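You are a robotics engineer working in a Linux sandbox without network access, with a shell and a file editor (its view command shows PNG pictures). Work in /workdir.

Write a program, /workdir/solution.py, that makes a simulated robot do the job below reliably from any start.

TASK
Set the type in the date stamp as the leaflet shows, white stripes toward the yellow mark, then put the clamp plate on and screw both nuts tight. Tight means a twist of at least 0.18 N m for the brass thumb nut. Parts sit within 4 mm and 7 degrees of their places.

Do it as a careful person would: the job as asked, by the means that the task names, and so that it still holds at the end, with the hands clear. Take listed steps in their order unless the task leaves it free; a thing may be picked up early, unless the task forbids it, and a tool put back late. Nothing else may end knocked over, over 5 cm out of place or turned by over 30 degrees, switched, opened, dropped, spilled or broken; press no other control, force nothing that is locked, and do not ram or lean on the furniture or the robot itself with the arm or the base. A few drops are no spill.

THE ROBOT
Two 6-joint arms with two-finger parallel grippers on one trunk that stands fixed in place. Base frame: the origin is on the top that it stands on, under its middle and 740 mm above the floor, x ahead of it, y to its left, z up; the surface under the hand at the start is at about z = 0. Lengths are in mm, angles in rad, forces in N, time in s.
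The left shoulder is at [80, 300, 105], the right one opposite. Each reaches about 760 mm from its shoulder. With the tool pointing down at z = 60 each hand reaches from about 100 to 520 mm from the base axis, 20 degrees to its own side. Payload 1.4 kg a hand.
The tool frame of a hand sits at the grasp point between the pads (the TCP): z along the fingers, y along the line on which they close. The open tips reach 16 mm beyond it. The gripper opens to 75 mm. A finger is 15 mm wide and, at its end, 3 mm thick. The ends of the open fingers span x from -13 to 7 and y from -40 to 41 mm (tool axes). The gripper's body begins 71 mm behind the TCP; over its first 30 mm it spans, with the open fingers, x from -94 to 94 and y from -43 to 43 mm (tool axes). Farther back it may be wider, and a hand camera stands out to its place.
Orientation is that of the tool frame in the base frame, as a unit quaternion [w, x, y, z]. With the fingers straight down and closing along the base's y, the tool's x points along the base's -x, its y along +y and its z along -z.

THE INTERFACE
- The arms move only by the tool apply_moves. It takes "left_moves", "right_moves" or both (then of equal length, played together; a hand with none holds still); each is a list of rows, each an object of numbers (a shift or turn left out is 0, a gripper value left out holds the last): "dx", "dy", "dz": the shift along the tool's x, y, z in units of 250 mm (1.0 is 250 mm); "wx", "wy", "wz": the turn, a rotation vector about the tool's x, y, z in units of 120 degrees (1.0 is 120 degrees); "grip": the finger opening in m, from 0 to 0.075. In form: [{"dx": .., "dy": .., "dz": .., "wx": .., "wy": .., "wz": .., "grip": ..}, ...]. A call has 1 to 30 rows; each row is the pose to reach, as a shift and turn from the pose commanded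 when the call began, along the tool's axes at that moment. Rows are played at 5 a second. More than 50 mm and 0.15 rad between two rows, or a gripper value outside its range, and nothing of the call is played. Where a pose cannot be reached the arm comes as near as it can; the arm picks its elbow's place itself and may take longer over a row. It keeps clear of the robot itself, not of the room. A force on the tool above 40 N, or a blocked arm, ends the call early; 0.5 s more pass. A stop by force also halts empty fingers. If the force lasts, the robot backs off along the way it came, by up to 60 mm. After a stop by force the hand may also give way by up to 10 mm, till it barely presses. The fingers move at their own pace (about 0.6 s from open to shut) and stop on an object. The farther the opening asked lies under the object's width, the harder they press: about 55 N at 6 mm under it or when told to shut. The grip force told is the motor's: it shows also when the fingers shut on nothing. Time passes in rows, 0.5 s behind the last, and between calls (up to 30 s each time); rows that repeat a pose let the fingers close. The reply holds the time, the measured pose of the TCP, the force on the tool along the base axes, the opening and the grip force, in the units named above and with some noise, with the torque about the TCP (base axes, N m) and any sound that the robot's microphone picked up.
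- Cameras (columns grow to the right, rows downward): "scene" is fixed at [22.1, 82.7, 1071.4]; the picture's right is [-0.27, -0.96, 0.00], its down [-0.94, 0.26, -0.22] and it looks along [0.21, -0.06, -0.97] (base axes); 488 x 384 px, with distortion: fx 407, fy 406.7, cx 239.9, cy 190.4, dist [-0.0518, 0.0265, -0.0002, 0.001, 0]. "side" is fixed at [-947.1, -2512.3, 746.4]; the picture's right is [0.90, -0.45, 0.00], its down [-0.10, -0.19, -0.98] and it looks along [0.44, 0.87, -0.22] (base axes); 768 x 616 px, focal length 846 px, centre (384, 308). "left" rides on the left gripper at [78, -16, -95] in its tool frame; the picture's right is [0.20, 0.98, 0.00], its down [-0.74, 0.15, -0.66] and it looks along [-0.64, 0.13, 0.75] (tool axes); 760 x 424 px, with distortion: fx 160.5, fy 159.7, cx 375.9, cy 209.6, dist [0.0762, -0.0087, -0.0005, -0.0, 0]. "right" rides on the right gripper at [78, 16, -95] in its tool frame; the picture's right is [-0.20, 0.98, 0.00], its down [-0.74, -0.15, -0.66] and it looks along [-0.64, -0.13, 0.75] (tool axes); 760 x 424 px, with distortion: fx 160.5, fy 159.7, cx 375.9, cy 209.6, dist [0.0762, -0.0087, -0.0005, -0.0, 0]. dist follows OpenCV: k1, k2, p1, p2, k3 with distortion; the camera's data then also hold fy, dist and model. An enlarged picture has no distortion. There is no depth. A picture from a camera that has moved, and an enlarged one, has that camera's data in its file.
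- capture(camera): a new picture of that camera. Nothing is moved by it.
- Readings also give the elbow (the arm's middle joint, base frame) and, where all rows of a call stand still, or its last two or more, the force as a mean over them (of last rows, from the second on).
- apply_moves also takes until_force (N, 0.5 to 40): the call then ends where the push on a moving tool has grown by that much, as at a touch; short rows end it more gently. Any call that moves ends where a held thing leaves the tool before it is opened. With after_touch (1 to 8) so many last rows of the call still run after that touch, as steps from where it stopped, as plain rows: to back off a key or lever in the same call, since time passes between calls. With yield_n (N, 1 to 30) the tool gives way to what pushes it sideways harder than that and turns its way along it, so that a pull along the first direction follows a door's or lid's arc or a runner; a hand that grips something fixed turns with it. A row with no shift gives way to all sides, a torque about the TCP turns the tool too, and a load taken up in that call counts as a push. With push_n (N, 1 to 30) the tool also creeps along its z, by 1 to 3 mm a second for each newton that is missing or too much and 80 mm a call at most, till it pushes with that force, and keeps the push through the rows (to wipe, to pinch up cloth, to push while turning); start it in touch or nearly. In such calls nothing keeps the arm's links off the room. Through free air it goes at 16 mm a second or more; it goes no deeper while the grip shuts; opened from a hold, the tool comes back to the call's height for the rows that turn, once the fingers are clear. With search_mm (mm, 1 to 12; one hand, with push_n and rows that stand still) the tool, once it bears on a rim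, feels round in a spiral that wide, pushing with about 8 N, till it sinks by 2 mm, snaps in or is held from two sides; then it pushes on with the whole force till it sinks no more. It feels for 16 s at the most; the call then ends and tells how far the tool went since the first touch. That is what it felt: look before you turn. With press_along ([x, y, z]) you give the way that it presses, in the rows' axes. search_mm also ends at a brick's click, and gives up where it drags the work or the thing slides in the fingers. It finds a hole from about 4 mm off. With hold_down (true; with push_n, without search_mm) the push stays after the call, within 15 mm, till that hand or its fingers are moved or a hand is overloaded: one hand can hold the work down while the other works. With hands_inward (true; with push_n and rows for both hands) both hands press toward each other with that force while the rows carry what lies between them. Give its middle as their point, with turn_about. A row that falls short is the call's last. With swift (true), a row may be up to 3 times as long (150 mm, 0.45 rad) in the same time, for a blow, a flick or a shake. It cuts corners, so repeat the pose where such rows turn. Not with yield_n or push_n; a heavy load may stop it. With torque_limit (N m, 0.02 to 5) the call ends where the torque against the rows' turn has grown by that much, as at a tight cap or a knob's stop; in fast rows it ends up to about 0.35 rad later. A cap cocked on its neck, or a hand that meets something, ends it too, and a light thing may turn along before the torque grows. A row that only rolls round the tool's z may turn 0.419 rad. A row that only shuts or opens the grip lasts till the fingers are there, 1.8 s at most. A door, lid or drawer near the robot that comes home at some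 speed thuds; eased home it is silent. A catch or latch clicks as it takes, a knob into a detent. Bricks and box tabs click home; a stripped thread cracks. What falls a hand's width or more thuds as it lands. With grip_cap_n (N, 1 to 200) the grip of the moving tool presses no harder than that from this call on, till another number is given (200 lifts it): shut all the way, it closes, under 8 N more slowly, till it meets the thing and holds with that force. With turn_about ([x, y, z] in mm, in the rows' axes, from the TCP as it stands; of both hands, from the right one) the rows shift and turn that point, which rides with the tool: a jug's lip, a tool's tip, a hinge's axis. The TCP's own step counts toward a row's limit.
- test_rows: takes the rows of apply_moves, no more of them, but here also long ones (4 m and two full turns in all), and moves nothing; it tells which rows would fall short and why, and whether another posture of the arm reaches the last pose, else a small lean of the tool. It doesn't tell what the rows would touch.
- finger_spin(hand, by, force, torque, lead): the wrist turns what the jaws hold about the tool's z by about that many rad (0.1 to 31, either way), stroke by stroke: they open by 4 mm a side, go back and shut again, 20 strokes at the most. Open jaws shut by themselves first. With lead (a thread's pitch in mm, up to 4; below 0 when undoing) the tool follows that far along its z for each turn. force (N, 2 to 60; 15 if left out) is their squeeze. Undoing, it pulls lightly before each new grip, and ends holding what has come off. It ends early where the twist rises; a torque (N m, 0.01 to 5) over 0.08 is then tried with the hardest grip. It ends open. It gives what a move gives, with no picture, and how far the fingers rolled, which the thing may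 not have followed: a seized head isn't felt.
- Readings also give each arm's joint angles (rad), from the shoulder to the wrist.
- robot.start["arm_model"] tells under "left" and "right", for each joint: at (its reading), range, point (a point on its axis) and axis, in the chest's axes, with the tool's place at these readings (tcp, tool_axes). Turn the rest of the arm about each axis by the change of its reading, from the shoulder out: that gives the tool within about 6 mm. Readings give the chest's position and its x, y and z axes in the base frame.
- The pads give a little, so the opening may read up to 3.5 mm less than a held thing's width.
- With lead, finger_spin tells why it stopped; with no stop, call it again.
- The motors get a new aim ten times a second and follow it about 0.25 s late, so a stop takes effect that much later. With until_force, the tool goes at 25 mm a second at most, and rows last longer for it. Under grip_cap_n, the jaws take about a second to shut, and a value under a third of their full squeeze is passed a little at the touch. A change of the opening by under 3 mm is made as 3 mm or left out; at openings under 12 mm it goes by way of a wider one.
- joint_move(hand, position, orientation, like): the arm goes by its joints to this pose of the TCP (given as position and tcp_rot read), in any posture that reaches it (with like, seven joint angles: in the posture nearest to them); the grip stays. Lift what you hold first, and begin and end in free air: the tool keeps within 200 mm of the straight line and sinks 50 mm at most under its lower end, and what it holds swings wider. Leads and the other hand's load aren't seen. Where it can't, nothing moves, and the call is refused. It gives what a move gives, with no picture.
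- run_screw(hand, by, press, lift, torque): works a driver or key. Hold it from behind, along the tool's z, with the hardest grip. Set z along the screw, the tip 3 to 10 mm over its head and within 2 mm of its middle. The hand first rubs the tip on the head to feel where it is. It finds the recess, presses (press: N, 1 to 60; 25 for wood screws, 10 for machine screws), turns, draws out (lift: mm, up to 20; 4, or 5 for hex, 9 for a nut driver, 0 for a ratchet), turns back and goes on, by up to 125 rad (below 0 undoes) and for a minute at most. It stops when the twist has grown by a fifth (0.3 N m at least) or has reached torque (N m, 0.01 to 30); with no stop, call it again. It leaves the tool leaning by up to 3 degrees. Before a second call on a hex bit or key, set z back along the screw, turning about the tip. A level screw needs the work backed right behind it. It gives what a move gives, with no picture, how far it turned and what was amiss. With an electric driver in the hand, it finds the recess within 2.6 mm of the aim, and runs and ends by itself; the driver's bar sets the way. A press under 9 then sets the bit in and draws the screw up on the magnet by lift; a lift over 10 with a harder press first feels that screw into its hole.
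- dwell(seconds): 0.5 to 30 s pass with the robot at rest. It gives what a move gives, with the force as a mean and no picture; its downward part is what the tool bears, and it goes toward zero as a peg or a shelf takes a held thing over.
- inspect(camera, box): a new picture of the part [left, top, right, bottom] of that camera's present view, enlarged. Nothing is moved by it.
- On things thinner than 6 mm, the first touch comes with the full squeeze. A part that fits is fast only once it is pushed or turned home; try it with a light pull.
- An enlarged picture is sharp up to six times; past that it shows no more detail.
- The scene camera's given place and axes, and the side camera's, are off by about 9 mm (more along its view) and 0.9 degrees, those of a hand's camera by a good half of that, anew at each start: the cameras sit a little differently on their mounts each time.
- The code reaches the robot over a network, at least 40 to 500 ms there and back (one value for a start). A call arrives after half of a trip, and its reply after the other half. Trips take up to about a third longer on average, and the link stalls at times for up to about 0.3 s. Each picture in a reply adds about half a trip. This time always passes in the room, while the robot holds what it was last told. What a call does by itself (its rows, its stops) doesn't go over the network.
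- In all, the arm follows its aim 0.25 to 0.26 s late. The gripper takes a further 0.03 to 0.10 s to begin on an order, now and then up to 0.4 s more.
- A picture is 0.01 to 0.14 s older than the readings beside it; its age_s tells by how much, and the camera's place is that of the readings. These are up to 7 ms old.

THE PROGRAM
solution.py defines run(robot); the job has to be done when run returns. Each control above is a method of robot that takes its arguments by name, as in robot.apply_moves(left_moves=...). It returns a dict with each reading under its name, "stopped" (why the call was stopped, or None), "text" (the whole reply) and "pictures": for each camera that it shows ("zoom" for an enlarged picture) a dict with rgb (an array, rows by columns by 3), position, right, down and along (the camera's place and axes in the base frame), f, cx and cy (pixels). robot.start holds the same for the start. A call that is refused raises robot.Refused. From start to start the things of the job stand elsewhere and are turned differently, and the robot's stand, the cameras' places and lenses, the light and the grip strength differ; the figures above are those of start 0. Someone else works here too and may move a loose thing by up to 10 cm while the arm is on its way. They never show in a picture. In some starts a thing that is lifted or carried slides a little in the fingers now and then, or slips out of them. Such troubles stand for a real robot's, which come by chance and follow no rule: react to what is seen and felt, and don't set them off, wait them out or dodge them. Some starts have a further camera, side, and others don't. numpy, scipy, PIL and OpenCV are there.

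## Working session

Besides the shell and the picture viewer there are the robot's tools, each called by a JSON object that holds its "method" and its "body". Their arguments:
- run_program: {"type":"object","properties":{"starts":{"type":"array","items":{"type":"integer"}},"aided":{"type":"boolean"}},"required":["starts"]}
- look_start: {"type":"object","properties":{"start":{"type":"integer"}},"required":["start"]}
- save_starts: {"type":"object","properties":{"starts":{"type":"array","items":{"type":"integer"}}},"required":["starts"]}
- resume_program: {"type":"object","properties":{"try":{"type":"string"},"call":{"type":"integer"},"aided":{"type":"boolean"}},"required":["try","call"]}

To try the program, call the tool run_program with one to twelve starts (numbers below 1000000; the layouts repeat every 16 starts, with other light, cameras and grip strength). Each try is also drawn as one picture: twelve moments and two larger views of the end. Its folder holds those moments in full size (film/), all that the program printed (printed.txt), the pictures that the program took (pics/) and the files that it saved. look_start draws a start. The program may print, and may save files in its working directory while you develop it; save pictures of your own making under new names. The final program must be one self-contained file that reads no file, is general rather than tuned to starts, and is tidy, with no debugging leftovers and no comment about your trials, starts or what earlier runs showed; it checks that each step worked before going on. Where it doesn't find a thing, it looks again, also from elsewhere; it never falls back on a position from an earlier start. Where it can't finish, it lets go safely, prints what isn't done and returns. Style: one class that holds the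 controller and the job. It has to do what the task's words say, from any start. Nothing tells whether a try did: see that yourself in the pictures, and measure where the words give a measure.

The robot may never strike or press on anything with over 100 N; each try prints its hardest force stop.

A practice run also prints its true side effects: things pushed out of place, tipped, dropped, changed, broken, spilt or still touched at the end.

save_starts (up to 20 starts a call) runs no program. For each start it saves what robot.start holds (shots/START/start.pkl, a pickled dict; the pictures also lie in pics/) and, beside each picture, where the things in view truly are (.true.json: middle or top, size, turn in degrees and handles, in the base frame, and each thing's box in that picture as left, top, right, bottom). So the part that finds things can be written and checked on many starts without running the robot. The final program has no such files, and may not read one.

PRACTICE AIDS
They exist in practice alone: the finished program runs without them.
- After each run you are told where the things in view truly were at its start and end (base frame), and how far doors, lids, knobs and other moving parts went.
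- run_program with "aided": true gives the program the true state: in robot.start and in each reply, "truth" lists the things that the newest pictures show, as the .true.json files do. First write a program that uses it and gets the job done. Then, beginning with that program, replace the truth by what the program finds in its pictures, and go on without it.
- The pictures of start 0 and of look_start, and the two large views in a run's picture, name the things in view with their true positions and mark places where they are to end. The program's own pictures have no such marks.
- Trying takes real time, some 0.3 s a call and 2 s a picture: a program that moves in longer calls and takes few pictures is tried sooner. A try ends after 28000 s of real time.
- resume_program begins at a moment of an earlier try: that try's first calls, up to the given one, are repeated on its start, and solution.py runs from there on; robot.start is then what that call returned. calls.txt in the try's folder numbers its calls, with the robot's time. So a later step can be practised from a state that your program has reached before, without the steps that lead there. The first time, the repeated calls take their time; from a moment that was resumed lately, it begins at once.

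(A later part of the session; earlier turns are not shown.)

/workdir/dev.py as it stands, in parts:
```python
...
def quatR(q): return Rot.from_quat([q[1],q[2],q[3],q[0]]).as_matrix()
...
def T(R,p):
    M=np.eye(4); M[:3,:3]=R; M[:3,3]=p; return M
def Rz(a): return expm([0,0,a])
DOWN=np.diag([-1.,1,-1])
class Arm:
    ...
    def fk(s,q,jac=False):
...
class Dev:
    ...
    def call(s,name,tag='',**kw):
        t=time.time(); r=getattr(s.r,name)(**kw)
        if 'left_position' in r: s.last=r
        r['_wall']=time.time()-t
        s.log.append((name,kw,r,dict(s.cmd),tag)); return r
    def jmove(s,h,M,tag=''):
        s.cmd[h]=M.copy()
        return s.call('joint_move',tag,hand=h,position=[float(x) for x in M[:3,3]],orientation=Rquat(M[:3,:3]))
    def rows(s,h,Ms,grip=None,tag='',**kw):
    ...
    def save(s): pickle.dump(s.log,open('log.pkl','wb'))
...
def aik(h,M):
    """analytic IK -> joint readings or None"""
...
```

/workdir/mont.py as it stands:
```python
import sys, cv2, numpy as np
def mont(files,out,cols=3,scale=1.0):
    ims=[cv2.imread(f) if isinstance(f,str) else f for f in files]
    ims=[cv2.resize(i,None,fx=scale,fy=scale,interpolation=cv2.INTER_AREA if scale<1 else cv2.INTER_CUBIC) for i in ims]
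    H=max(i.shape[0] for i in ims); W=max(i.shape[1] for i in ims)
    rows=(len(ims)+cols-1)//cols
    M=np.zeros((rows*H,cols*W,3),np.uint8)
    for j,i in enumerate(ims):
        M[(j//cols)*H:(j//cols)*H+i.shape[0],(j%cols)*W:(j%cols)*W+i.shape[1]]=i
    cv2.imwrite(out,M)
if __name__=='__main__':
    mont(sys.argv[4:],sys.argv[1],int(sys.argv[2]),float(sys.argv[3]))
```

View /workdir/v/all.png

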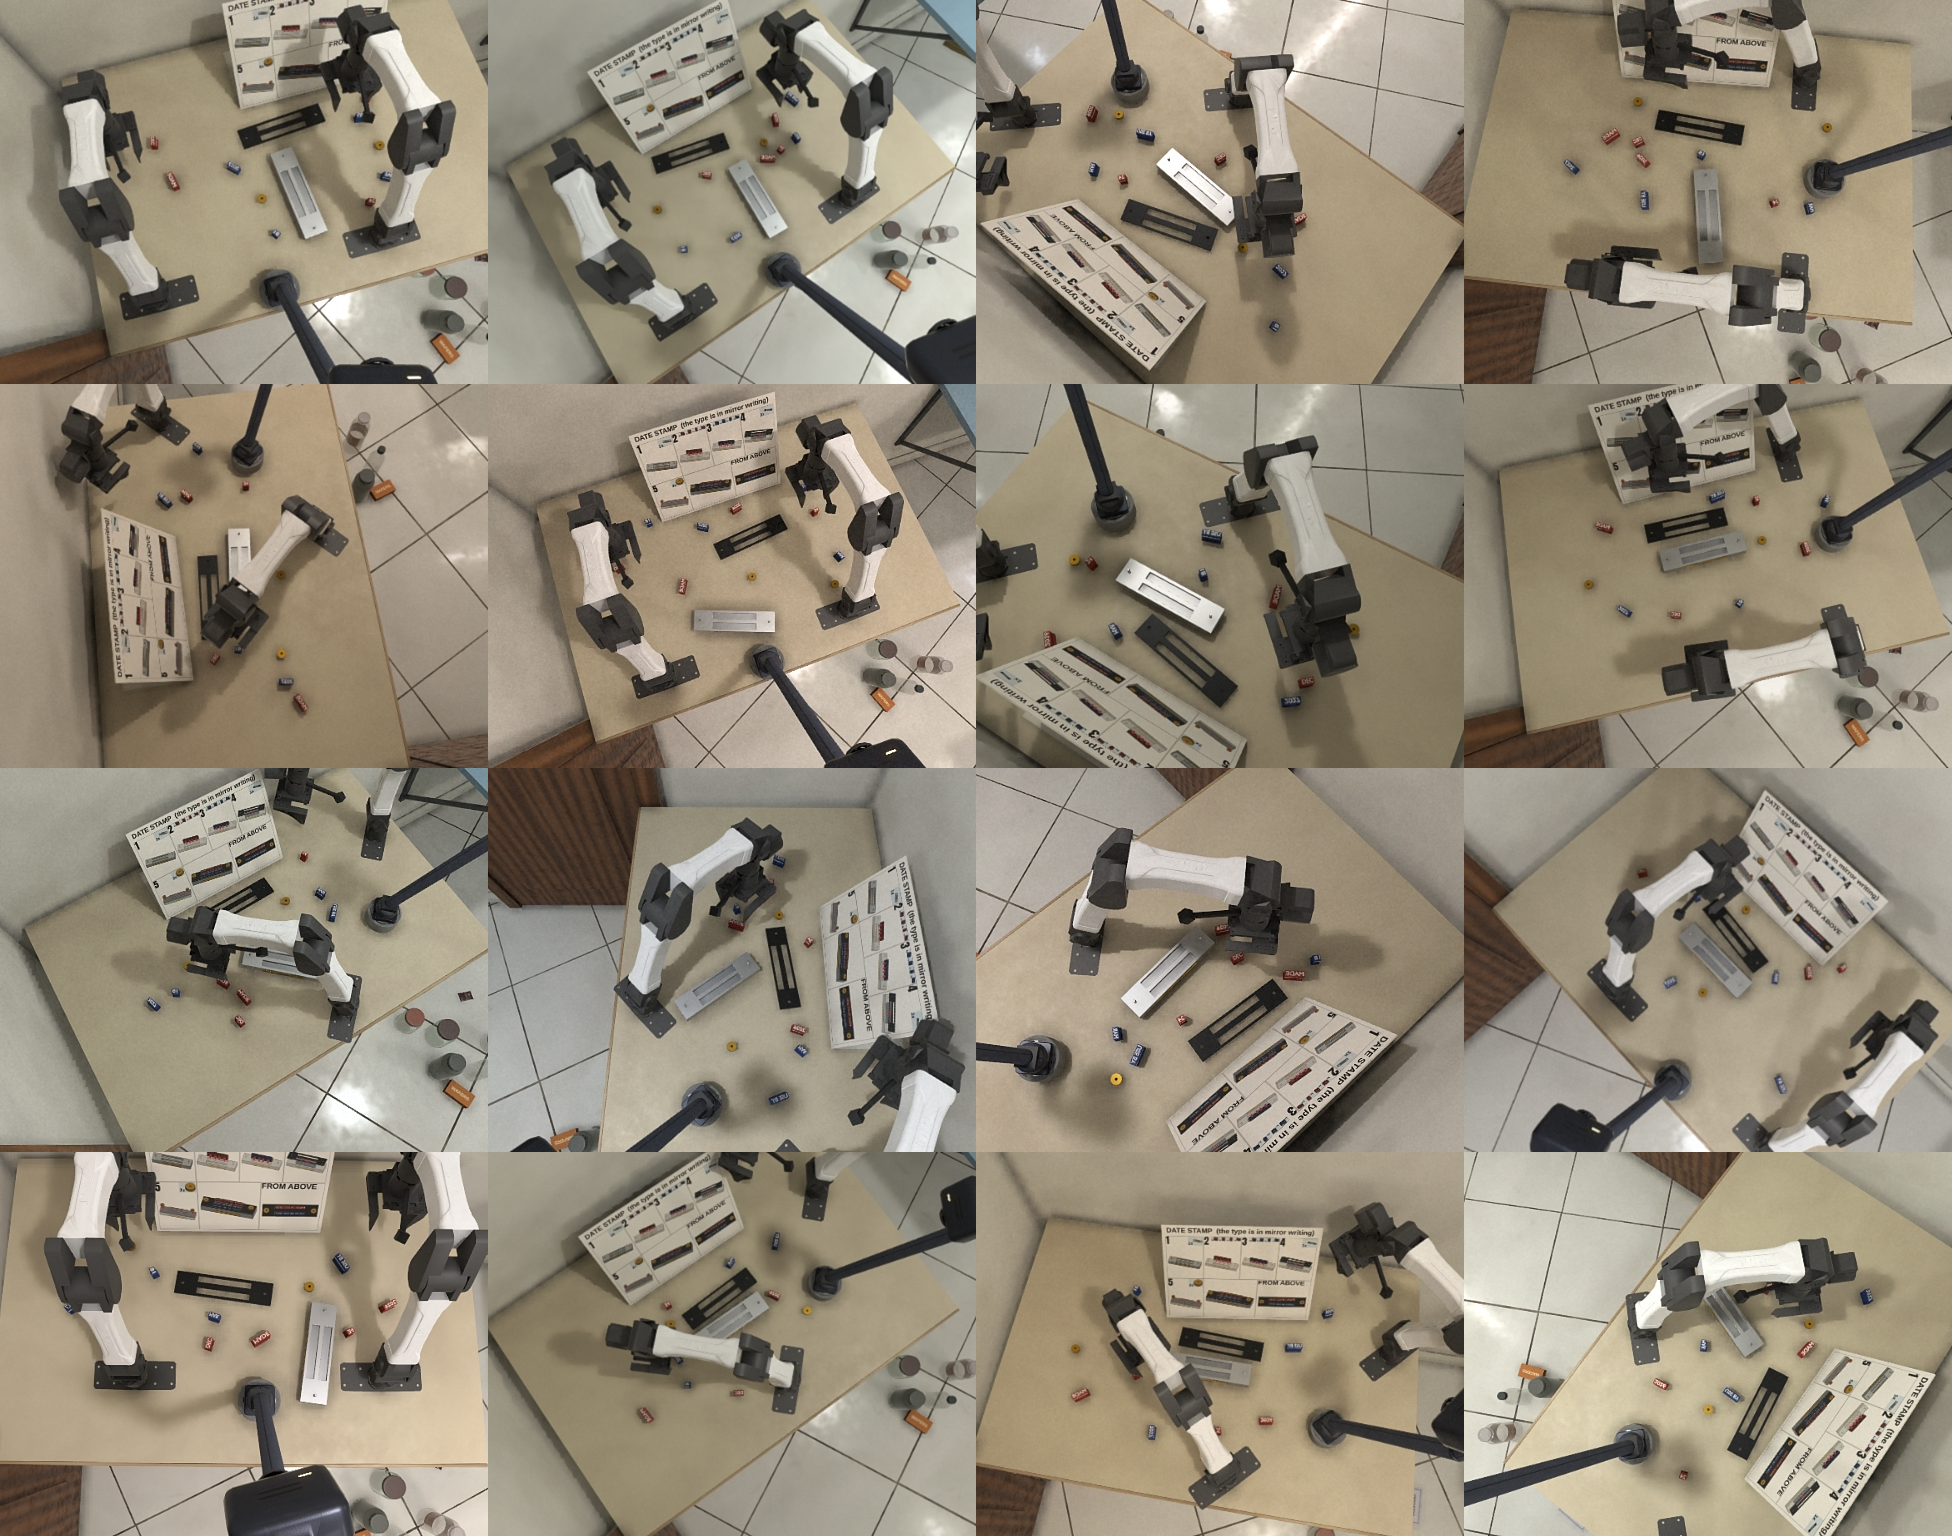

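```bash
cd /workdir && cat > solution.py <<'E'
import sys,os,time; sys.path.insert(0,'/workdir')
from dev import *
def run(robot):
    d=Dev(robot); h='left'; a=d.arm[h]
    try:
        M=T(Rz(-.9)@DOWN,[330,230,100]); d.jmove(h,M); q0=aik(h,M)
        def go(qs,tag):
            d.rows(h,[a.fk(q) for q in qs],tag=tag)
        s=np.ones(6)
        go([q0-.03*s*[1,1,1,-1,1,1],q0],'pre')
        v=s*[1,1,1,-1,1,1]
        for k in list(range(1,13))+list(range(10,-30,-2)): go([q0+v*k*.001],'step')
        d.call('dwell','dwell',seconds=3)
        rng=np.random.default_rng(0)
        for i in range(10):
            e=rng.normal(0,.003,6); go([q0+e-.04*v,q0+e-.02*v,q0+e-.007*v,q0+e],'rep')
        for i in range(10):
            e=rng.normal(0,.003,6); go([q0+e+v*.001*k for k in(-24,20,-16,13,-10,8,-6,4,-2,0)],'dith')
        for i in range(3):
            for z in (0,-4,-8,-12,-16,-20,-24,-28): d.rows(h,[T(M[:3,:3],M[:3,3]+[0,0,z])],tag='down')
            d.rows(h,[T(M[:3,:3],M[:3,3]+[0,0,z]) for z in(0,20,10)],tag='up')
    finally: d.save()
E
```

```text
(no output)
```

{"method": "run_program", "body": {"starts": [1,16]}}

```text
start 1: the program ran to its end; ended at 108 s after 82 calls; force stops 0; side effects: none; picture: runs/010_start1/film.png
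truly, at the start (base frame, mm): type holder middle [214.0, -59.0, 24.0], turned -4.0 degrees; red word block middle [299.0, -159.0, 17.0], turned -122.0 degrees; red day block middle [301.0, -211.0, 17.0], turned -173.0 degrees; red month block middle [359.0, 27.0, 17.0], turned -131.0 degrees; red year block middle [393.0, -255.0, 17.0], turned -23.0 degrees; blue word block middle [424.0, -343.0, 17.0], turned -167.0 degrees; blue day block middle [206.0, 204.0, 17.0], turned -26.0 degrees; blue month block middle [306.0, -273.0, 17.0], turned -3.0 degrees; blue year block middle [152.0, 58.0, 17.0], turned -90.0 degrees; clamp plate middle [452.0, 30.0, 4.0], turned -103.0 degrees; brass thumb nut middle [351.0, 209.0, 7.0], turned 105.0 degrees; brass thumb nut middle [352.0, -181.0, 7.0], turned -179.0 degrees; date stamp leaflet middle [629.0, -50.0, 133.0], turned -90.0 degrees
truly, at the end (base frame, mm): type holder middle [214.0, -59.0, 24.0], turned -4.0 degrees; red word block middle [299.0, -159.0, 17.0], turned -122.0 degrees; red day block middle [301.0, -211.0, 17.0], turned -173.0 degrees; red month block middle [359.0, 27.0, 17.0], turned -131.0 degrees; red year block middle [393.0, -255.0, 17.0], turned -23.0 degrees; blue word block middle [424.0, -343.0, 17.0], turned -167.0 degrees; blue day block middle [206.0, 204.0, 17.0], turned -26.0 degrees; blue month block middle [306.0, -273.0, 17.0], turned -3.0 degrees; blue year block middle [152.0, 58.0, 17.0], turned -90.0 degrees; clamp plate middle [452.0, 30.0, 4.0], turned -103.0 degrees; brass thumb nut middle [351.0, 209.0, 7.0], turned 105.0 degrees; brass thumb nut middle [352.0, -181.0, 7.0], turned -179.0 degrees; date stamp leaflet middle [629.0, -50.0, 133.0], turned -90.0 degrees

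start 16: the program ran to its end; ended at 111 s after 82 calls; force stops 0; side effects: none; picture: runs/010_start16/film.png
truly, at the start (base frame, mm): type holder middle [228.0, -118.0, 24.0], turned 6.0 degrees; red word block middle [346.0, 195.0, 17.0], turned -168.0 degrees; red day block middle [154.0, -296.0, 17.0], turned -116.0 degrees; red month block middle [467.0, 222.0, 17.0], turned -11.0 degrees; red year block middle [442.0, -394.0, 17.0], turned 132.0 degrees; blue word block middle [388.0, -358.0, 17.0], turned 81.0 degrees; blue day block middle [137.0, -32.0, 17.0], turned 34.0 degrees; blue month block middle [208.0, -363.0, 17.0], turned -119.0 degrees; blue year block middle [339.0, 28.0, 17.0], turned -135.0 degrees; clamp plate middle [427.0, -133.0, 4.0], turned -85.0 degrees; brass thumb nut middle [239.0, -22.0, 7.0], turned 37.0 degrees; brass thumb nut middle [299.0, -377.0, 7.0], turned 62.0 degrees; date stamp leaflet middle [603.0, -245.0, 133.0], turned -89.0 degrees
truly, at the end (base frame, mm): type holder middle [228.0, -118.0, 24.0], turned 6.0 degrees; red word block middle [346.0, 195.0, 17.0], turned -168.0 degrees; red day block middle [154.0, -296.0, 17.0], turned -116.0 degrees; red month block middle [467.0, 222.0, 17.0], turned -11.0 degrees; red year block middle [442.0, -394.0, 17.0], turned 132.0 degrees; blue word block middle [388.0, -358.0, 17.0], turned 81.0 degrees; blue day block middle [137.0, -32.0, 17.0], turned 34.0 degrees; blue month block middle [208.0, -363.0, 17.0], turned -119.0 degrees; blue year block middle [339.0, 28.0, 17.0], turned -135.0 degrees; clamp plate middle [427.0, -133.0, 4.0], turned -85.0 degrees; brass thumb nut middle [239.0, -22.0, 7.0], turned 37.0 degrees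; brass thumb nut middle [299.0, -377.0, 7.0], turned 62.0 degrees; date stamp leaflet middle [603.0, -245.0, 133.0], turned -89.0 degrees
```

```bash
cd /workdir && python3 - <<'E'
from ev import *
np.set_printoptions(precision=1,suppress=True,linewidth=170)
for run in ('010_start1','010_start16'):
    L=pickle.load(open(f'runs/{run}/log.pkl','rb')); h='left'
    q0=aik(h,L[1][3][h])
    for n,kw,r,c,t in L[1:]:
        q=np.array(r[h+'_joint angles'])[[0,1,3,4,5,6]]; qc=aik(h,c[h]); qr=aik(h,T(quatR(r[h+'_tcp_rot']),r[h+'_position']))
        if run.endswith('16') and t=='step': continue
        print(t,'%.1f'%r['t'],np.round((qc-q0)*1000).astype(int),np.round((q-q0)*1000).astype(int),np.round((q-qc)*1000).astype(int),np.array(r[h+'_position'])-c[h][:3,3],r[h+'_contact_force'])
print(r['left_joint angles'],r['left_position'],r['left_tcp_rot']);print(r['text'])
E
```

```text
 1.1 [0 0 0 0 0 0] [-1 12 -9  1 -5  2] [-1 12 -9  1 -5  2] [ 1.4 -0.9 -1. ] [2.9, -0.9, 2.6]
pre 2.3 [0 0 0 0 0 0] [ -6 -11  -5   5  -7  -9] [ -6 -11  -5   5  -7  -9] [1.  0.4 4.1] [1.8, -0.4, 2.8]
step 3.4 [ 1  1  1 -1  1  1] [ 1 -6 -4  3 -2 -3] [ 0 -7 -5  4 -3 -4] [ 0.5 -0.3  2.7] [0.7, -0.8, 1.8]
step 4.3 [ 2  2  2 -2  2  2] [ 1 -6 -4  3 -2 -3] [-1 -8 -6  5 -4 -5] [ 0.5 -0.1  3.1] [-0.3, 0.6, 0.6]
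step 5.3 [ 3  3  3 -3  3  3] [ 1 -4 -4  3 -2 -3] [-2 -7 -7  6 -5 -6] [0.6 0.  3.6] [0.4, -0.1, 0.8]
step 6.3 [ 4  4  4 -4  4  4] [ 1 -4 -4  1 -2  0] [-3 -8 -8  5 -6 -4] [ 0.6 -0.5  3.8] [0.4, 1.1, 1.8]
step 7.2 [ 5  5  5 -5  5  5] [ 1 -4 -4  1 -2  0] [-4 -9 -9  6 -7 -5] [ 0.7 -0.2  4.3] [-0.8, 1.4, 1.0]
step 8.3 [ 6  6  6 -6  6  6] [ 2 -4  2 -2 -2  2] [ -4 -10  -4   4  -8  -4] [0.4 0.  3.4] [-2.8, 1.4, -0.4]
step 9.3 [ 7  7  7 -7  7  7] [ 4  3  2 -2  5  3] [-3 -4 -5  5 -2 -4] [0.7 0.2 2.4] [-1.4, 1.0, 0.3]
step 10.2 [ 8  8  8 -8  8  8] [ 4  3  2 -2  5  2] [-4 -5 -6  6 -3 -6] [0.9 0.3 2.8] [-0.9, 0.9, 1.0]
step 11.2 [ 9  9  9 -9  9  9] [ 4  3  2 -2  5  3] [-5 -6 -7  7 -4 -6] [0.9 0.4 3.3] [-0.8, 0.7, 0.2]
step 12.2 [ 10  10  10 -10  10  10] [ 6  3  2 -4  5  5] [-4 -7 -8  6 -5 -5] [1.  0.1 3.7] [4.1, -1.2, 2.2]
step 13.1 [ 11  11  11 -11  11  11] [ 6  3  2 -4  5  5] [-5 -8 -9  7 -6 -6] [ 1.1 -0.2  3.8] [-0.3, -0.5, 1.5]
step 14.1 [ 12  12  12 -12  12  12] [ 8  5  2 -8  5  5] [ -4  -7 -10   4  -7  -7] [ 1.8 -0.4  3.7] [0.9, -0.2, 1.7]
step 15.0 [ 10  10  10 -10  10  10] [ 8  5  2 -8  5  5] [-2 -5 -8  2 -5 -5] [ 1.5 -0.6  2.8] [-0.5, 0.4, 1.2]
step 16.0 [ 8  8  8 -8  8  8] [ 8  5  2 -8  5  5] [ 0 -3 -6  0 -3 -3] [ 1.4 -0.8  1.8] [-0.7, 0.5, -0.2]
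step 17.0 [ 6  6  6 -6  6  6] [ 4  5  2 -8  3  5] [-2 -1 -4 -2 -3 -1] [ 1.4 -0.4  0.8] [-1.1, 0.9, -0.4]
step 18.0 [ 4  4  4 -4  4  4] [ 2  5  2 -6  3  3] [-2  1 -2 -2 -1 -1] [ 1.2 -0.3 -0. ] [1.3, -2.0, 0.9]
step 19.0 [ 2  2  2 -2  2  2] [ 4  5  2 -6  3  5] [ 2  3  0 -4  1  3] [ 0.9 -0.9 -0.9] [-1.3, 0.6, -1.3]
step 19.9 [0 0 0 0 0 0] [ 2  5  2 -4  3  3] [ 2  5  2 -4  3  3] [ 0.6 -0.4 -2. ] [-1.4, -0.5, -0.8]
step 20.9 [-2 -2 -2  2 -2 -2] [ 2  5  2 -2  3  5] [ 4  7  4 -4  5  7] [-0.1 -0.3 -2.4] [2.2, -1.9, -0.4]
step 21.9 [-4 -4 -4  4 -4 -4] [2 5 0 1 3 5] [ 6  9  4 -3  7  9] [-0.5 -0.5 -3.1] [-1.9, 0.8, -2.4]
step 22.8 [-6 -6 -6  6 -6 -6] [-3  5 -4  6 -4  2] [ 3 11  2  0  2  8] [-0.9 -0.3 -3.4] [-2.8, 0.4, -3.5]
step 23.8 [-8 -8 -8  8 -8 -8] [-3  3 -2  5 -4 -3] [ 5 11  6 -3  4  5] [-0.7 -0.5 -4.1] [0.3, -1.5, -2.0]
step 24.8 [-10 -10 -10  10 -10 -10] [-3  3 -4  5 -4 -3] [ 7 13  6 -5  6  7] [-0.8 -0.7 -4.9] [0.4, -0.9, -1.7]
step 25.7 [-12 -12 -12  12 -12 -12] [-3  3 -5  8 -4 -3] [ 9 15  7 -4  8  9] [-1.2 -0.8 -5.5] [-1.1, -0.3, -2.0]
step 26.7 [-14 -14 -14  14 -14 -14] [-13   1 -12  12  -9  -9] [ 1 15  2 -2  5  5] [ 0.3 -0.  -4.6] [2.8, -1.9, -0.1]
step 27.6 [-16 -16 -16  16 -16 -16] [-13   3 -14  15 -11  -9] [ 3 19  2 -1  5  7] [-0.1 -0.1 -5.2] [-0.4, 0.2, -1.6]
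step 28.6 [-18 -18 -18  18 -18 -18] [-13   1 -14  15 -11  -9] [ 5 19  4 -3  7  9] [-0.6  0.1 -5.9] [-0.1, -0.2, -2.6]
step 29.6 [-20 -20 -20  20 -20 -20] [-13  -4 -14  15 -11  -9] [ 7 16  6 -5  9 11] [-0.5 -0.4 -5.4] [0.7, -0.9, -2.8]
step 30.6 [-22 -22 -22  22 -22 -22] [-19  -7 -18  17 -18 -17] [ 3 15  4 -5  4  5] [ 0.3 -0.3 -4.9] [3.0, -2.1, -0.5]
step 31.6 [-24 -24 -24  24 -24 -24] [-20  -9 -19  19 -18 -21] [ 4 15  5 -5  6  3] [ 0.2 -0.  -4.9] [0.1, -1.5, -1.4]
step 32.6 [-26 -26 -26  26 -26 -26] [-22  -9 -21  22 -18 -21] [ 4 17  5 -4  8  5] [ 0.1  0.  -5.5] [-0.4, 0.8, -2.0]
step 33.5 [-28 -28 -28  28 -28 -28] [-22  -9 -26  26 -18 -21] [ 6 19  2 -2 10  7] [ 0.2  0.  -5.1] [-0.7, -0.3, -1.0]
dwell 37.3 [-28 -28 -28  28 -28 -28] [-29  -9 -30  29 -25 -24] [-1 19 -2  1  3  4] [ 0.8  0.5 -4.3] [0.8, -0.6, -1.8]
rep 38.9 [ 0 -1  2  1 -2  1] [ -6  -7 -12  10 -12  -9] [ -6  -7 -14   9 -10 -10] [1.9 0.2 5.1] [0.6, 1.2, 2.2]
rep 40.4 [ 4  3 -2 -4 -2  0] [  1   1 -16   5  -9  -7] [ -3  -2 -14   8  -7  -7] [ 1.6 -0.2  3.9] [-0.4, 1.6, 1.3]
rep 42.0 [-7 -1 -4 -2 -2 -1] [-13  -9  -9   1  -9 -10] [-6 -8 -5  3 -7 -9] [1.3 0.7 3.6] [1.3, 1.0, 3.0]
rep 43.5 [ 1  3  0  4 -2  1] [ -6  -2 -14  12 -11  -5] [ -7  -5 -14   7  -9  -6] [1.8 0.5 4.4] [-0.7, 1.2, -0.1]
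rep 45.1 [ 3  0 -2 -3 -1  1] [ -1  -7 -12   3  -7  -7] [ -4  -7 -10   5  -5  -8] [1.6 0.1 4.2] [-0.3, 0.7, 0.8]
rep 46.6 [-3 -1 -1  2  1  1] [ -8  -9 -11   8  -4  -3] [ -5  -8 -11   6  -4  -4] [1.6 0.4 4.7] [1.4, -0.4, 2.1]
rep 48.2 [-2 -1  2  5 -4  5] [ -8  -9  -7  10 -12  -5] [-6 -9 -9  5 -8 -9] [ 1.3 -0.   4.5] [0.2, 1.3, 2.2]
rep 49.8 [ 4  2  1 -1  4  6] [ -3  -2 -14  12  -5  -3] [ -7  -4 -15  13  -9  -9] [ 1.7 -0.   4.6] [2.8, -1.1, 2.7]
rep 51.3 [ 5  4  1 -3  0  2] [  1  -2 -12   5  -9  -5] [ -4  -6 -13   8  -9  -7] [ 1.4 -0.4  4.7] [1.8, 0.1, 3.0]
rep 52.9 [-4  1  1  2 -4 -2] [-10  -6 -12  13 -12 -10] [ -6  -7 -13  10  -8  -8] [1.  0.2 4.7] [-1.6, 2.2, 0.6]
dith 55.7 [-1 -4  5 -1  1 -1] [-3  0  0 -1  0  0] [-2  4 -5  0 -1  1] [ 1.1 -0.3 -0. ] [1.6, -0.8, -0.2]
dith 58.4 [ 5  4  2 -6  0  2] [ 2  8 -4 -4  2  2] [-3  4 -6  2  2  0] [1.4 0.4 0.4] [-0.1, -0.9, 0.2]
dith 61.2 [ 3 -2  5 -4 -2  3] [ 2  3  3 -1 -2  2] [-1  5 -3  3  0 -1] [ 0.2  0.2 -0.3] [1.0, 0.3, 0.7]
dith 64.0 [ 0  6  0 -2 -1 -3] [-3  8 -2  1 -2 -5] [-3  2 -3  2 -1 -2] [0.2 0.8 0. ] [-1.4, 0.5, -1.2]
dith 66.7 [-4  2  2  4 -2  5] [-6  5 -2  8 -4  5] [-2  3 -4  4 -1  0] [0.2 0.3 0.3] [0.0, -0.1, -0.5]
dith 69.5 [-1  5 -1 -2  1  3] [-1 10 -5  1  2  5] [ 0  5 -4  3  1  2] [0.7 0.1 0. ] [-0.7, 0.2, 0.0]
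dith 72.2 [ 1 -2 -4 -4  1  3] [-3  1 -7 -2  0  2] [-3  3 -3  2 -1 -1] [ 0.3  0.6 -0.4] [-2.0, -0.3, -0.7]
dith 75.0 [ 0 -3  3 -4 -2  2] [-1  5 -2 -4 -2  2] [ 0  8 -5 -1  0  0] [ 1.5 -0.1 -0.6] [0.0, -0.3, -0.2]
dith 77.8 [-7  1 -2  1  0  1] [-8  3 -4 -1  0  0] [-1  2 -2 -2  0 -1] [ 0.7 -0.2 -0. ] [-0.4, 0.0, 0.1]
dith 80.5 [ 2 -2  4  2  2  4] [1 0 0 6 0 3] [-1  2 -4  3 -2  0] [ 0.1 -0.2  0.4] [-0.7, 0.5, -0.8]
down 81.5 [0 0 0 0 0 0] [1 0 0 5 0 2] [1 0 0 5 0 2] [-1.3  0.1  0.3] [1.2, -0.4, 0.6]
down 82.5 [  0   2  14 -16   0   0] [-1  0  3 -9  0  2] [ -1  -2 -11   6   0   2] [ 1.8 -0.7  3.1] [1.7, -1.0, 1.9]
down 83.4 [  0   3  28 -31   0   0] [ -1   0  17 -23   0   2] [ -1  -4 -11   8   0   2] [ 1.  -0.5  3.9] [0.8, -0.9, 1.3]
down 84.4 [  0   6  41 -47   0   0] [  1   0  28 -37   0   3] [  1  -6 -14  10   0   3] [ 1.4 -0.8  4.6] [-0.1, -0.2, 1.1]
down 85.4 [  0   8  55 -63   0   0] [  1   1  43 -55   0   3] [  1  -7 -12   7   0   3] [ 1.4 -0.9  4.3] [-2.1, 1.1, -0.5]
down 86.3 [  0  10  68 -78   0   0] [ -1   7  54 -72   0   3] [ -1  -4 -14   6   0   3] [ 2.1 -0.9  4.2] [-0.1, -0.5, 1.6]
down 87.3 [  0  13  81 -94   0   0] [ -1   7  68 -86   0   2] [ -1  -6 -13   8   0   2] [ 1.9 -0.8  4.5] [0.2, -0.2, 1.6]
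down 88.2 [   0   16   93 -109    0    0] [   1    8   82 -102    0    2] [  1  -8 -11   7   0   2] [ 1.6 -0.7  4.8] [1.3, -0.7, 1.5]
up 89.6 [  0  -3 -36  39   0   0] [ -1   8 -46  43   0   2] [ -1  11 -10   4   0   2] [ 1.2 -0.3 -0.6] [3.5, -1.7, 1.4]
down 90.6 [0 0 0 0 0 0] [ 1  7 -7  5  0  2] [ 1  7 -7  5  0  2] [ 0.9 -0.5 -0.2] [3.8, -1.3, 1.8]
down 91.5 [  0   2  14 -16   0   0] [ 1  8  3 -8  0  2] [  1   6 -11   7   0   2] [ 0.9 -0.3  1.1] [2.8, -0.9, 3.1]
down 92.5 [  0   3  28 -31   0   0] [ -1   8  21 -25   0   2] [-1  4 -7  6  0  2] [ 0.5 -0.3  0.7] [3.1, -1.3, 1.3]
down 93.5 [  0   6  41 -47   0   0] [  1   8  33 -41   0   2] [ 1  2 -9  6  0  2] [ 0.8 -0.8  1.5] [2.4, -1.1, 1.7]
down 94.4 [  0   8  55 -63   0   0] [ -1   8  43 -55   0   2] [ -1   0 -12   7   0   2] [ 1.2 -0.5  2.7] [1.4, -0.8, 0.2]
down 95.4 [  0  10  68 -78   0   0] [ -1   8  59 -74   0   2] [-1 -3 -9  4  0  2] [ 1.1 -0.2  2.4] [2.7, -1.3, 2.3]
down 96.3 [  0  13  81 -94   0   0] [ -1   8  68 -86   0   2] [ -1  -5 -13   8   0   2] [ 1.6 -0.6  4.3] [1.2, -1.6, 1.9]
down 97.3 [   0   16   93 -109    0    0] [  -1    8   85 -104    0    2] [-1 -8 -8  5  0  2] [ 1.1 -0.3  3.8] [0.5, -0.8, 1.8]
up 98.7 [  0  -3 -36  39   0   0] [ -1   7 -46  43   0   2] [ -1  10 -10   4   0   2] [ 1.9 -0.8 -0.2] [3.0, -1.6, 1.7]
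down 99.6 [0 0 0 0 0 0] [ 1  8 -7  5  0  2] [ 1  8 -7  5  0  2] [ 0.9 -0.4  0.1] [1.6, -0.6, 2.0]
down 100.6 [  0   2  14 -16   0   0] [-1  8  3 -9  0  2] [ -1   6 -11   6   0   2] [ 1.5 -0.4  1.1] [3.1, -1.5, 0.1]
down 101.5 [  0   3  28 -31   0   0] [ -1   8  19 -25   0   2] [-1  4 -9  6  0  2] [1.2 0.  1.2] [2.5, -1.1, 1.5]
down 102.5 [  0   6  41 -47   0   0] [ -1   8  31 -42   0   2] [ -1   2 -11   5   0   2] [ 1.7 -0.3  2. ] [1.6, -0.9, 1.6]
down 103.5 [  0   8  55 -63   0   0] [ -1   8  45 -55   0   2] [ -1   0 -10   7   0   2] [ 1.2 -0.3  2.5] [2.0, -1.3, 1.3]
down 104.4 [  0  10  68 -78   0   0] [ -1   8  59 -70   0   2] [-1 -3 -9  8  0  2] [ 0.9 -0.2  3. ] [0.7, 0.1, 1.2]
down 105.4 [  0  13  81 -94   0   0] [  1   8  68 -86   0   2] [  1  -5 -13   8   0   2] [ 1.7 -0.8  4.3] [0.5, 0.1, 1.5]
down 106.4 [   0   16   93 -109    0    0] [  -1   10   85 -104    0    2] [-1 -6 -8  5  0  2] [ 1.3 -0.5  3.7] [-1.9, 0.5, 2.3]
up 107.7 [  0  -3 -36  39   0   0] [ -3   8 -49  43   0   2] [ -3  11 -13   4   0   2] [ 2.5 -0.6 -0.2] [2.7, -1.4, 2.1]
 1.2 [0 0 0 0 0 0] [ -3  15 -11   8  -4   7] [ -3  15 -11   8  -4   7] [ 0.6 -0.3 -1.4] [4.9, -1.5, 1.9]
pre 2.4 [0 0 0 0 0 0] [-8 -9 -9  5 -5 -3] [ -8  -9 -10   5  -5  -3] [1.6 0.7 4.4] [2.3, 0.1, 3.2]
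dwell 38.5 [-28 -28 -28  28 -28 -28] [-26  -9 -26  24 -21 -17] [ 2 19  1 -4  7 11] [ 0.7  0.3 -5.3] [0.2, -0.1, -1.2]
rep 40.1 [ 0  0  2  0 -2  1] [ -5  -4 -12  10  -9  -9] [ -5  -4 -15  10  -7 -10] [ 2.  -0.   4.5] [0.1, 1.2, 2.6]
rep 41.7 [ 4  3 -2 -4 -2  0] [ -1  -4 -14   3 -11 -10] [ -5  -7 -12   7  -9 -10] [ 1.7 -0.1  4.5] [-0.3, 1.3, 2.4]
rep 43.3 [-7 -1 -3 -2 -2 -1] [-10  -7 -16   5  -5  -9] [ -3  -6 -13   7  -3  -8] [1.5 0.  4.6] [0.8, 0.2, 0.8]
rep 44.9 [ 1  3  0  4 -2  1] [ -6   1 -19  17  -9  -9] [ -7  -2 -19  13  -7 -10] [2.1 0.6 5.1] [0.2, 0.8, 2.0]
rep 46.5 [ 3  0 -2 -3 -1  1] [ -1 -13  -7  -1  -9  -9] [ -4 -13  -5   2  -7  -9] [1.2 0.2 4.6] [0.7, 0.5, 2.3]
rep 48.1 [-3 -1  0  1  1  1] [ -8  -9 -11   8  -7 -10] [ -5  -8 -11   6  -7 -11] [1.6 0.1 4.4] [0.1, 0.6, 2.3]
rep 49.7 [-2  0  3  4 -4  4] [ -5  -2 -14  13  -9  -3] [ -3  -2 -17   9  -5  -7] [ 2.2 -0.5  4.6] [1.4, 0.3, 2.6]
rep 51.3 [ 4  2  1 -1  4  6] [ -1  -4 -12   5  -2  -3] [ -5  -6 -13   6  -6  -9] [ 2.3 -0.1  4.6] [1.0, -0.3, 0.8]
rep 52.9 [ 5  4  1 -4  0  2] [  1   0 -12   5  -9  -9] [ -4  -4 -14   9  -9 -11] [ 1.6 -0.7  4.5] [-0.5, 0.8, 1.0]
rep 54.5 [-4  1  2  2 -4 -2] [-10  -6 -12  10 -14 -16] [ -6  -7 -14   8 -10 -14] [2.  0.2 5. ] [0.4, 1.1, 2.9]
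dith 57.3 [-1 -4  6 -2  1 -1] [-1  1  2  1  2  0] [ 1  4 -4  3  1  1] [ 0.6 -0.2 -0.5] [0.5, 0.2, 0.0]
dith 60.1 [ 5  4  2 -7  0  2] [ 4  5  0 -8  0  2] [-1  1 -2 -1  0  0] [ 1.  -0.1  0. ] [0.6, -0.1, -0.3]
dith 63.0 [ 3 -2  6 -4 -2  3] [ 4  3  3 -2  0  3] [ 1  5 -3  2  2  0] [-0.  -0.4 -0.3] [-5.4, 3.0, -2.3]
dith 65.8 [ 0  6  1 -2 -1 -3] [-1  7  0 -2 -2 -3] [-1  1 -1  0 -1  0] [0.6 0.1 0.1] [-0.9, -0.6, -0.1]
dith 68.6 [-4  2  2  4 -2  5] [-5  7  0  5  0  3] [-1  5 -2  1  2 -2] [ 1.1  0.6 -0.6] [-2.0, 0.4, -1.3]
dith 71.4 [-1  5 -1 -3  1  3] [-1 10 -4 -4  0 -2] [ 0  5 -3 -2 -1 -5] [ 0.9 -0.4 -0.9] [-0.3, 0.3, -0.1]
dith 74.2 [ 0 -2 -4 -4  1  3] [ 1  1 -7 -4  0  0] [ 1  3 -4  0 -1 -3] [ 0.7 -0.4 -0.1] [0.3, -0.3, -0.3]
dith 77.0 [-1 -3  3 -4 -2  2] [-3  1  2 -4 -4  0] [-2  4 -1  0 -2 -2] [ 0.5  0.6 -0.8] [-2.1, -0.5, -0.6]
dith 79.8 [-7  1 -1  0  0  1] [-10   7  -5  -1   2   0] [-3  6 -4 -1  2  0] [ 1.9  0.6 -0.2] [2.0, -0.7, 0.9]
dith 82.6 [ 2 -2  5  2  3  3] [1 3 3 3 3 3] [-1  5 -2  1  1  0] [ 0.6  0.1 -0.9] [-1.4, -0.1, -0.8]
down 83.6 [0 0 0 0 0 0] [-1  3  3  1  3  3] [-1  3  3  1  3  3] [-0.6  0.7 -1. ] [-1.0, -0.7, -0.9]
down 84.6 [  0   2  14 -16   0   0] [ 1  3  3 -8  3  3] [  1   1 -11   7   3   3] [0.8 0.2 2.5] [0.9, -0.2, 1.2]
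down 85.6 [  0   3  28 -31   0   0] [  1   3  16 -23   3   3] [  1  -1 -12   8   3   3] [ 1.5 -0.3  3.3] [2.3, -1.1, 0.4]
down 86.7 [  0   6  41 -47   0   0] [  1   3  28 -37   3   3] [  1  -3 -14  10   3   3] [ 1.5 -0.5  4.1] [1.0, -0.8, 1.4]
down 87.7 [  0   8  55 -63   0   0] [  1   3  43 -56   3   3] [  1  -5 -12   6   3   3] [ 1.6 -0.5  3.7] [-0.2, -0.6, 1.7]
down 88.7 [  0  10  68 -78   0   0] [  1   5  57 -72   3   3] [  1  -6 -11   6   3   3] [ 1.6 -0.4  4.2] [0.6, 0.9, 2.5]
down 89.7 [  0  13  81 -94   0   0] [  1   8  68 -86   3   3] [  1  -5 -13   8   3   3] [ 2.1 -0.4  4.2] [2.1, -1.2, 2.3]
down 90.7 [   0   16   93 -109    0    0] [   1   10   82 -102    3    3] [  1  -6 -11   7   3   3] [ 1.6 -0.3  4.3] [-0.6, 0.0, 2.2]
up 92.1 [  0  -3 -36  39   0   0] [  1   8 -47  43   3   3] [  1  11 -11   4   3   3] [ 2.1 -0.1 -0.5] [3.1, -1.5, 1.4]
down 93.1 [0 0 0 0 0 0] [  2   8 -12   8   3   3] [  2   8 -12   8   3   3] [ 1.6 -0.9  0.8] [5.8, -1.4, 2.0]
down 94.1 [  0   2  14 -16   0   0] [ 1  8  3 -9  3  3] [  1   6 -11   6   3   3] [ 1.2 -0.3  1. ] [1.8, -0.3, 1.5]
down 95.1 [  0   3  28 -31   0   0] [  1   8  19 -25   3   3] [ 1  4 -9  6  3  3] [ 1.1 -0.4  0.9] [-1.2, 0.0, 0.4]
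down 96.1 [  0   6  41 -47   0   0] [  1   8  31 -41   3   3] [  1   2 -11   6   3   3] [ 1.5 -0.3  1.7] [0.4, -0.8, 1.6]
down 97.1 [  0   8  55 -63   0   0] [  1   8  45 -55   3   3] [  1   0 -10   7   3   3] [ 0.8 -0.2  2.4] [1.3, -0.1, 1.6]
down 98.1 [  0  10  68 -78   0   0] [  1   8  57 -72   3   3] [  1  -3 -11   6   3   3] [ 1.5 -0.5  2.9] [0.9, -0.5, 1.6]
down 99.1 [  0  13  81 -94   0   0] [  1   8  71 -88   3   3] [  1  -5 -10   6   3   3] [ 1.3 -0.3  3.5] [0.1, -0.6, 1.1]
down 100.1 [   0   16   93 -109    0    0] [   1   10   82 -104    3    3] [  1  -6 -11   5   3   3] [ 2.  -0.5  4.3] [3.2, -2.5, 2.1]
up 101.5 [  0  -3 -36  39   0   0] [  2  10 -49  43   3   3] [  2  13 -13   4   3   3] [ 2.2 -1.1 -0.2] [3.3, 0.2, 2.1]
down 102.5 [0 0 0 0 0 0] [  1   8 -11   8   3   3] [  1   8 -11   8   3   3] [0.9 0.2 0.3] [3.5, -1.6, 1.9]
down 103.5 [  0   2  14 -16   0   0] [ 1 10  3 -9  3  3] [  1   8 -11   6   3   3] [ 0.9 -0.2  0.6] [2.5, -1.1, 1.9]
down 104.6 [  0   3  28 -31   0   0] [  1  10  17 -23   3   3] [  1   6 -11   8   3   3] [ 1.  -0.1  1.2] [1.4, -0.1, 1.3]
down 105.6 [  0   6  41 -47   0   0] [  1  10  30 -41   3   3] [  1   4 -12   6   3   3] [1.4 0.  1.9] [1.6, -1.1, 1.9]
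down 106.6 [  0   8  55 -63   0   0] [  1  10  47 -56   3   3] [ 1  2 -8  6  3  3] [ 0.7 -0.1  1.7] [0.9, -0.8, 1.3]
down 107.6 [  0  10  68 -78   0   0] [  1  10  57 -72   3   3] [  1  -1 -11   6   3   3] [ 1.1 -0.1  2.8] [1.1, 0.6, 1.6]
down 108.6 [  0  13  81 -94   0   0] [  1  10  71 -86   3   3] [  1  -3 -10   8   3   3] [ 1.  -0.3  3.2] [1.8, -0.9, 2.0]
down 109.6 [   0   16   93 -109    0    0] [   1   10   82 -104    3    3] [  1  -6 -11   5   3   3] [ 1.8 -0.3  4.1] [0.2, -0.2, 1.9]
up 111.0 [  0  -3 -36  39   0   0] [  1   8 -51  45   3   3] [  1  11 -15   6   3   3] [ 2.5 -0.5  0.6] [6.2, -2.2, 1.5]
[0.339, 0.176, 0.0, 1.691, 1.276, 1.574, -0.559] [332.5, 229.5, 110.6] [-0.001, 0.434, 0.901, 0.002]
t: 111.0
left_position: [332.5, 229.5, 110.6]
left_tcp_rot: [-0.001, 0.434, 0.901, 0.002]
left_contact_force: [6.2, -2.2, 1.5]
left_moment: [0.04, 0.08, 0.0]
left_finger_gap: 75.0
left_gripper_force: 0.2
left_joint angles: [0.339, 0.176, 0.0, 1.691, 1.276, 1.574, -0.559]
left_elbow: [123.0, 278.1, 364.9]
right_position: [395.9, -295.3, 120.1]
right_tcp_rot: [-0.018, 0.002, 1.0, 0.004]
right_contact_force: [-1.0, 0.3, -0.8]
right_moment: [0.03, -0.04, 0.02]
right_finger_gap: 75.0
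right_gripper_force: 0.1
right_joint angles: [0.009, 0.459, 0.0, 1.285, 1.435, 1.56, 0.01]
right_elbow: [196.8, -299.0, 342.1]
left joints allow a turn about the tool's z of: [1.396, -2.793]
chest position: [0.0, -0.1, 105.0]
chest axes: [[1.0, 0.0, 0.0], [0.0, 1.0, 0.0], [0.0, 0.0, 1.0]]
```

```bash
cd /workdir
python3 - <<'E'
from ev import *
import glob
from mont import mont
ims=[];lf=[]
for f in sorted(glob.glob('runs/009*/log.pkl')):
    L=pickle.load(open(f,'rb'))
    for n,kw,r,c,t in L:
        if t=='type holder': ims.append(r['pictures']['zoom']['rgb'][...,::-1])
        if 'leaflet' in t: lf.append(r['pictures']['zoom']['rgb'][...,::-1])
mont(ims,'v/a.png',4); mont(lf,'v/b.png',4)
E
```

```text
(no output)
```

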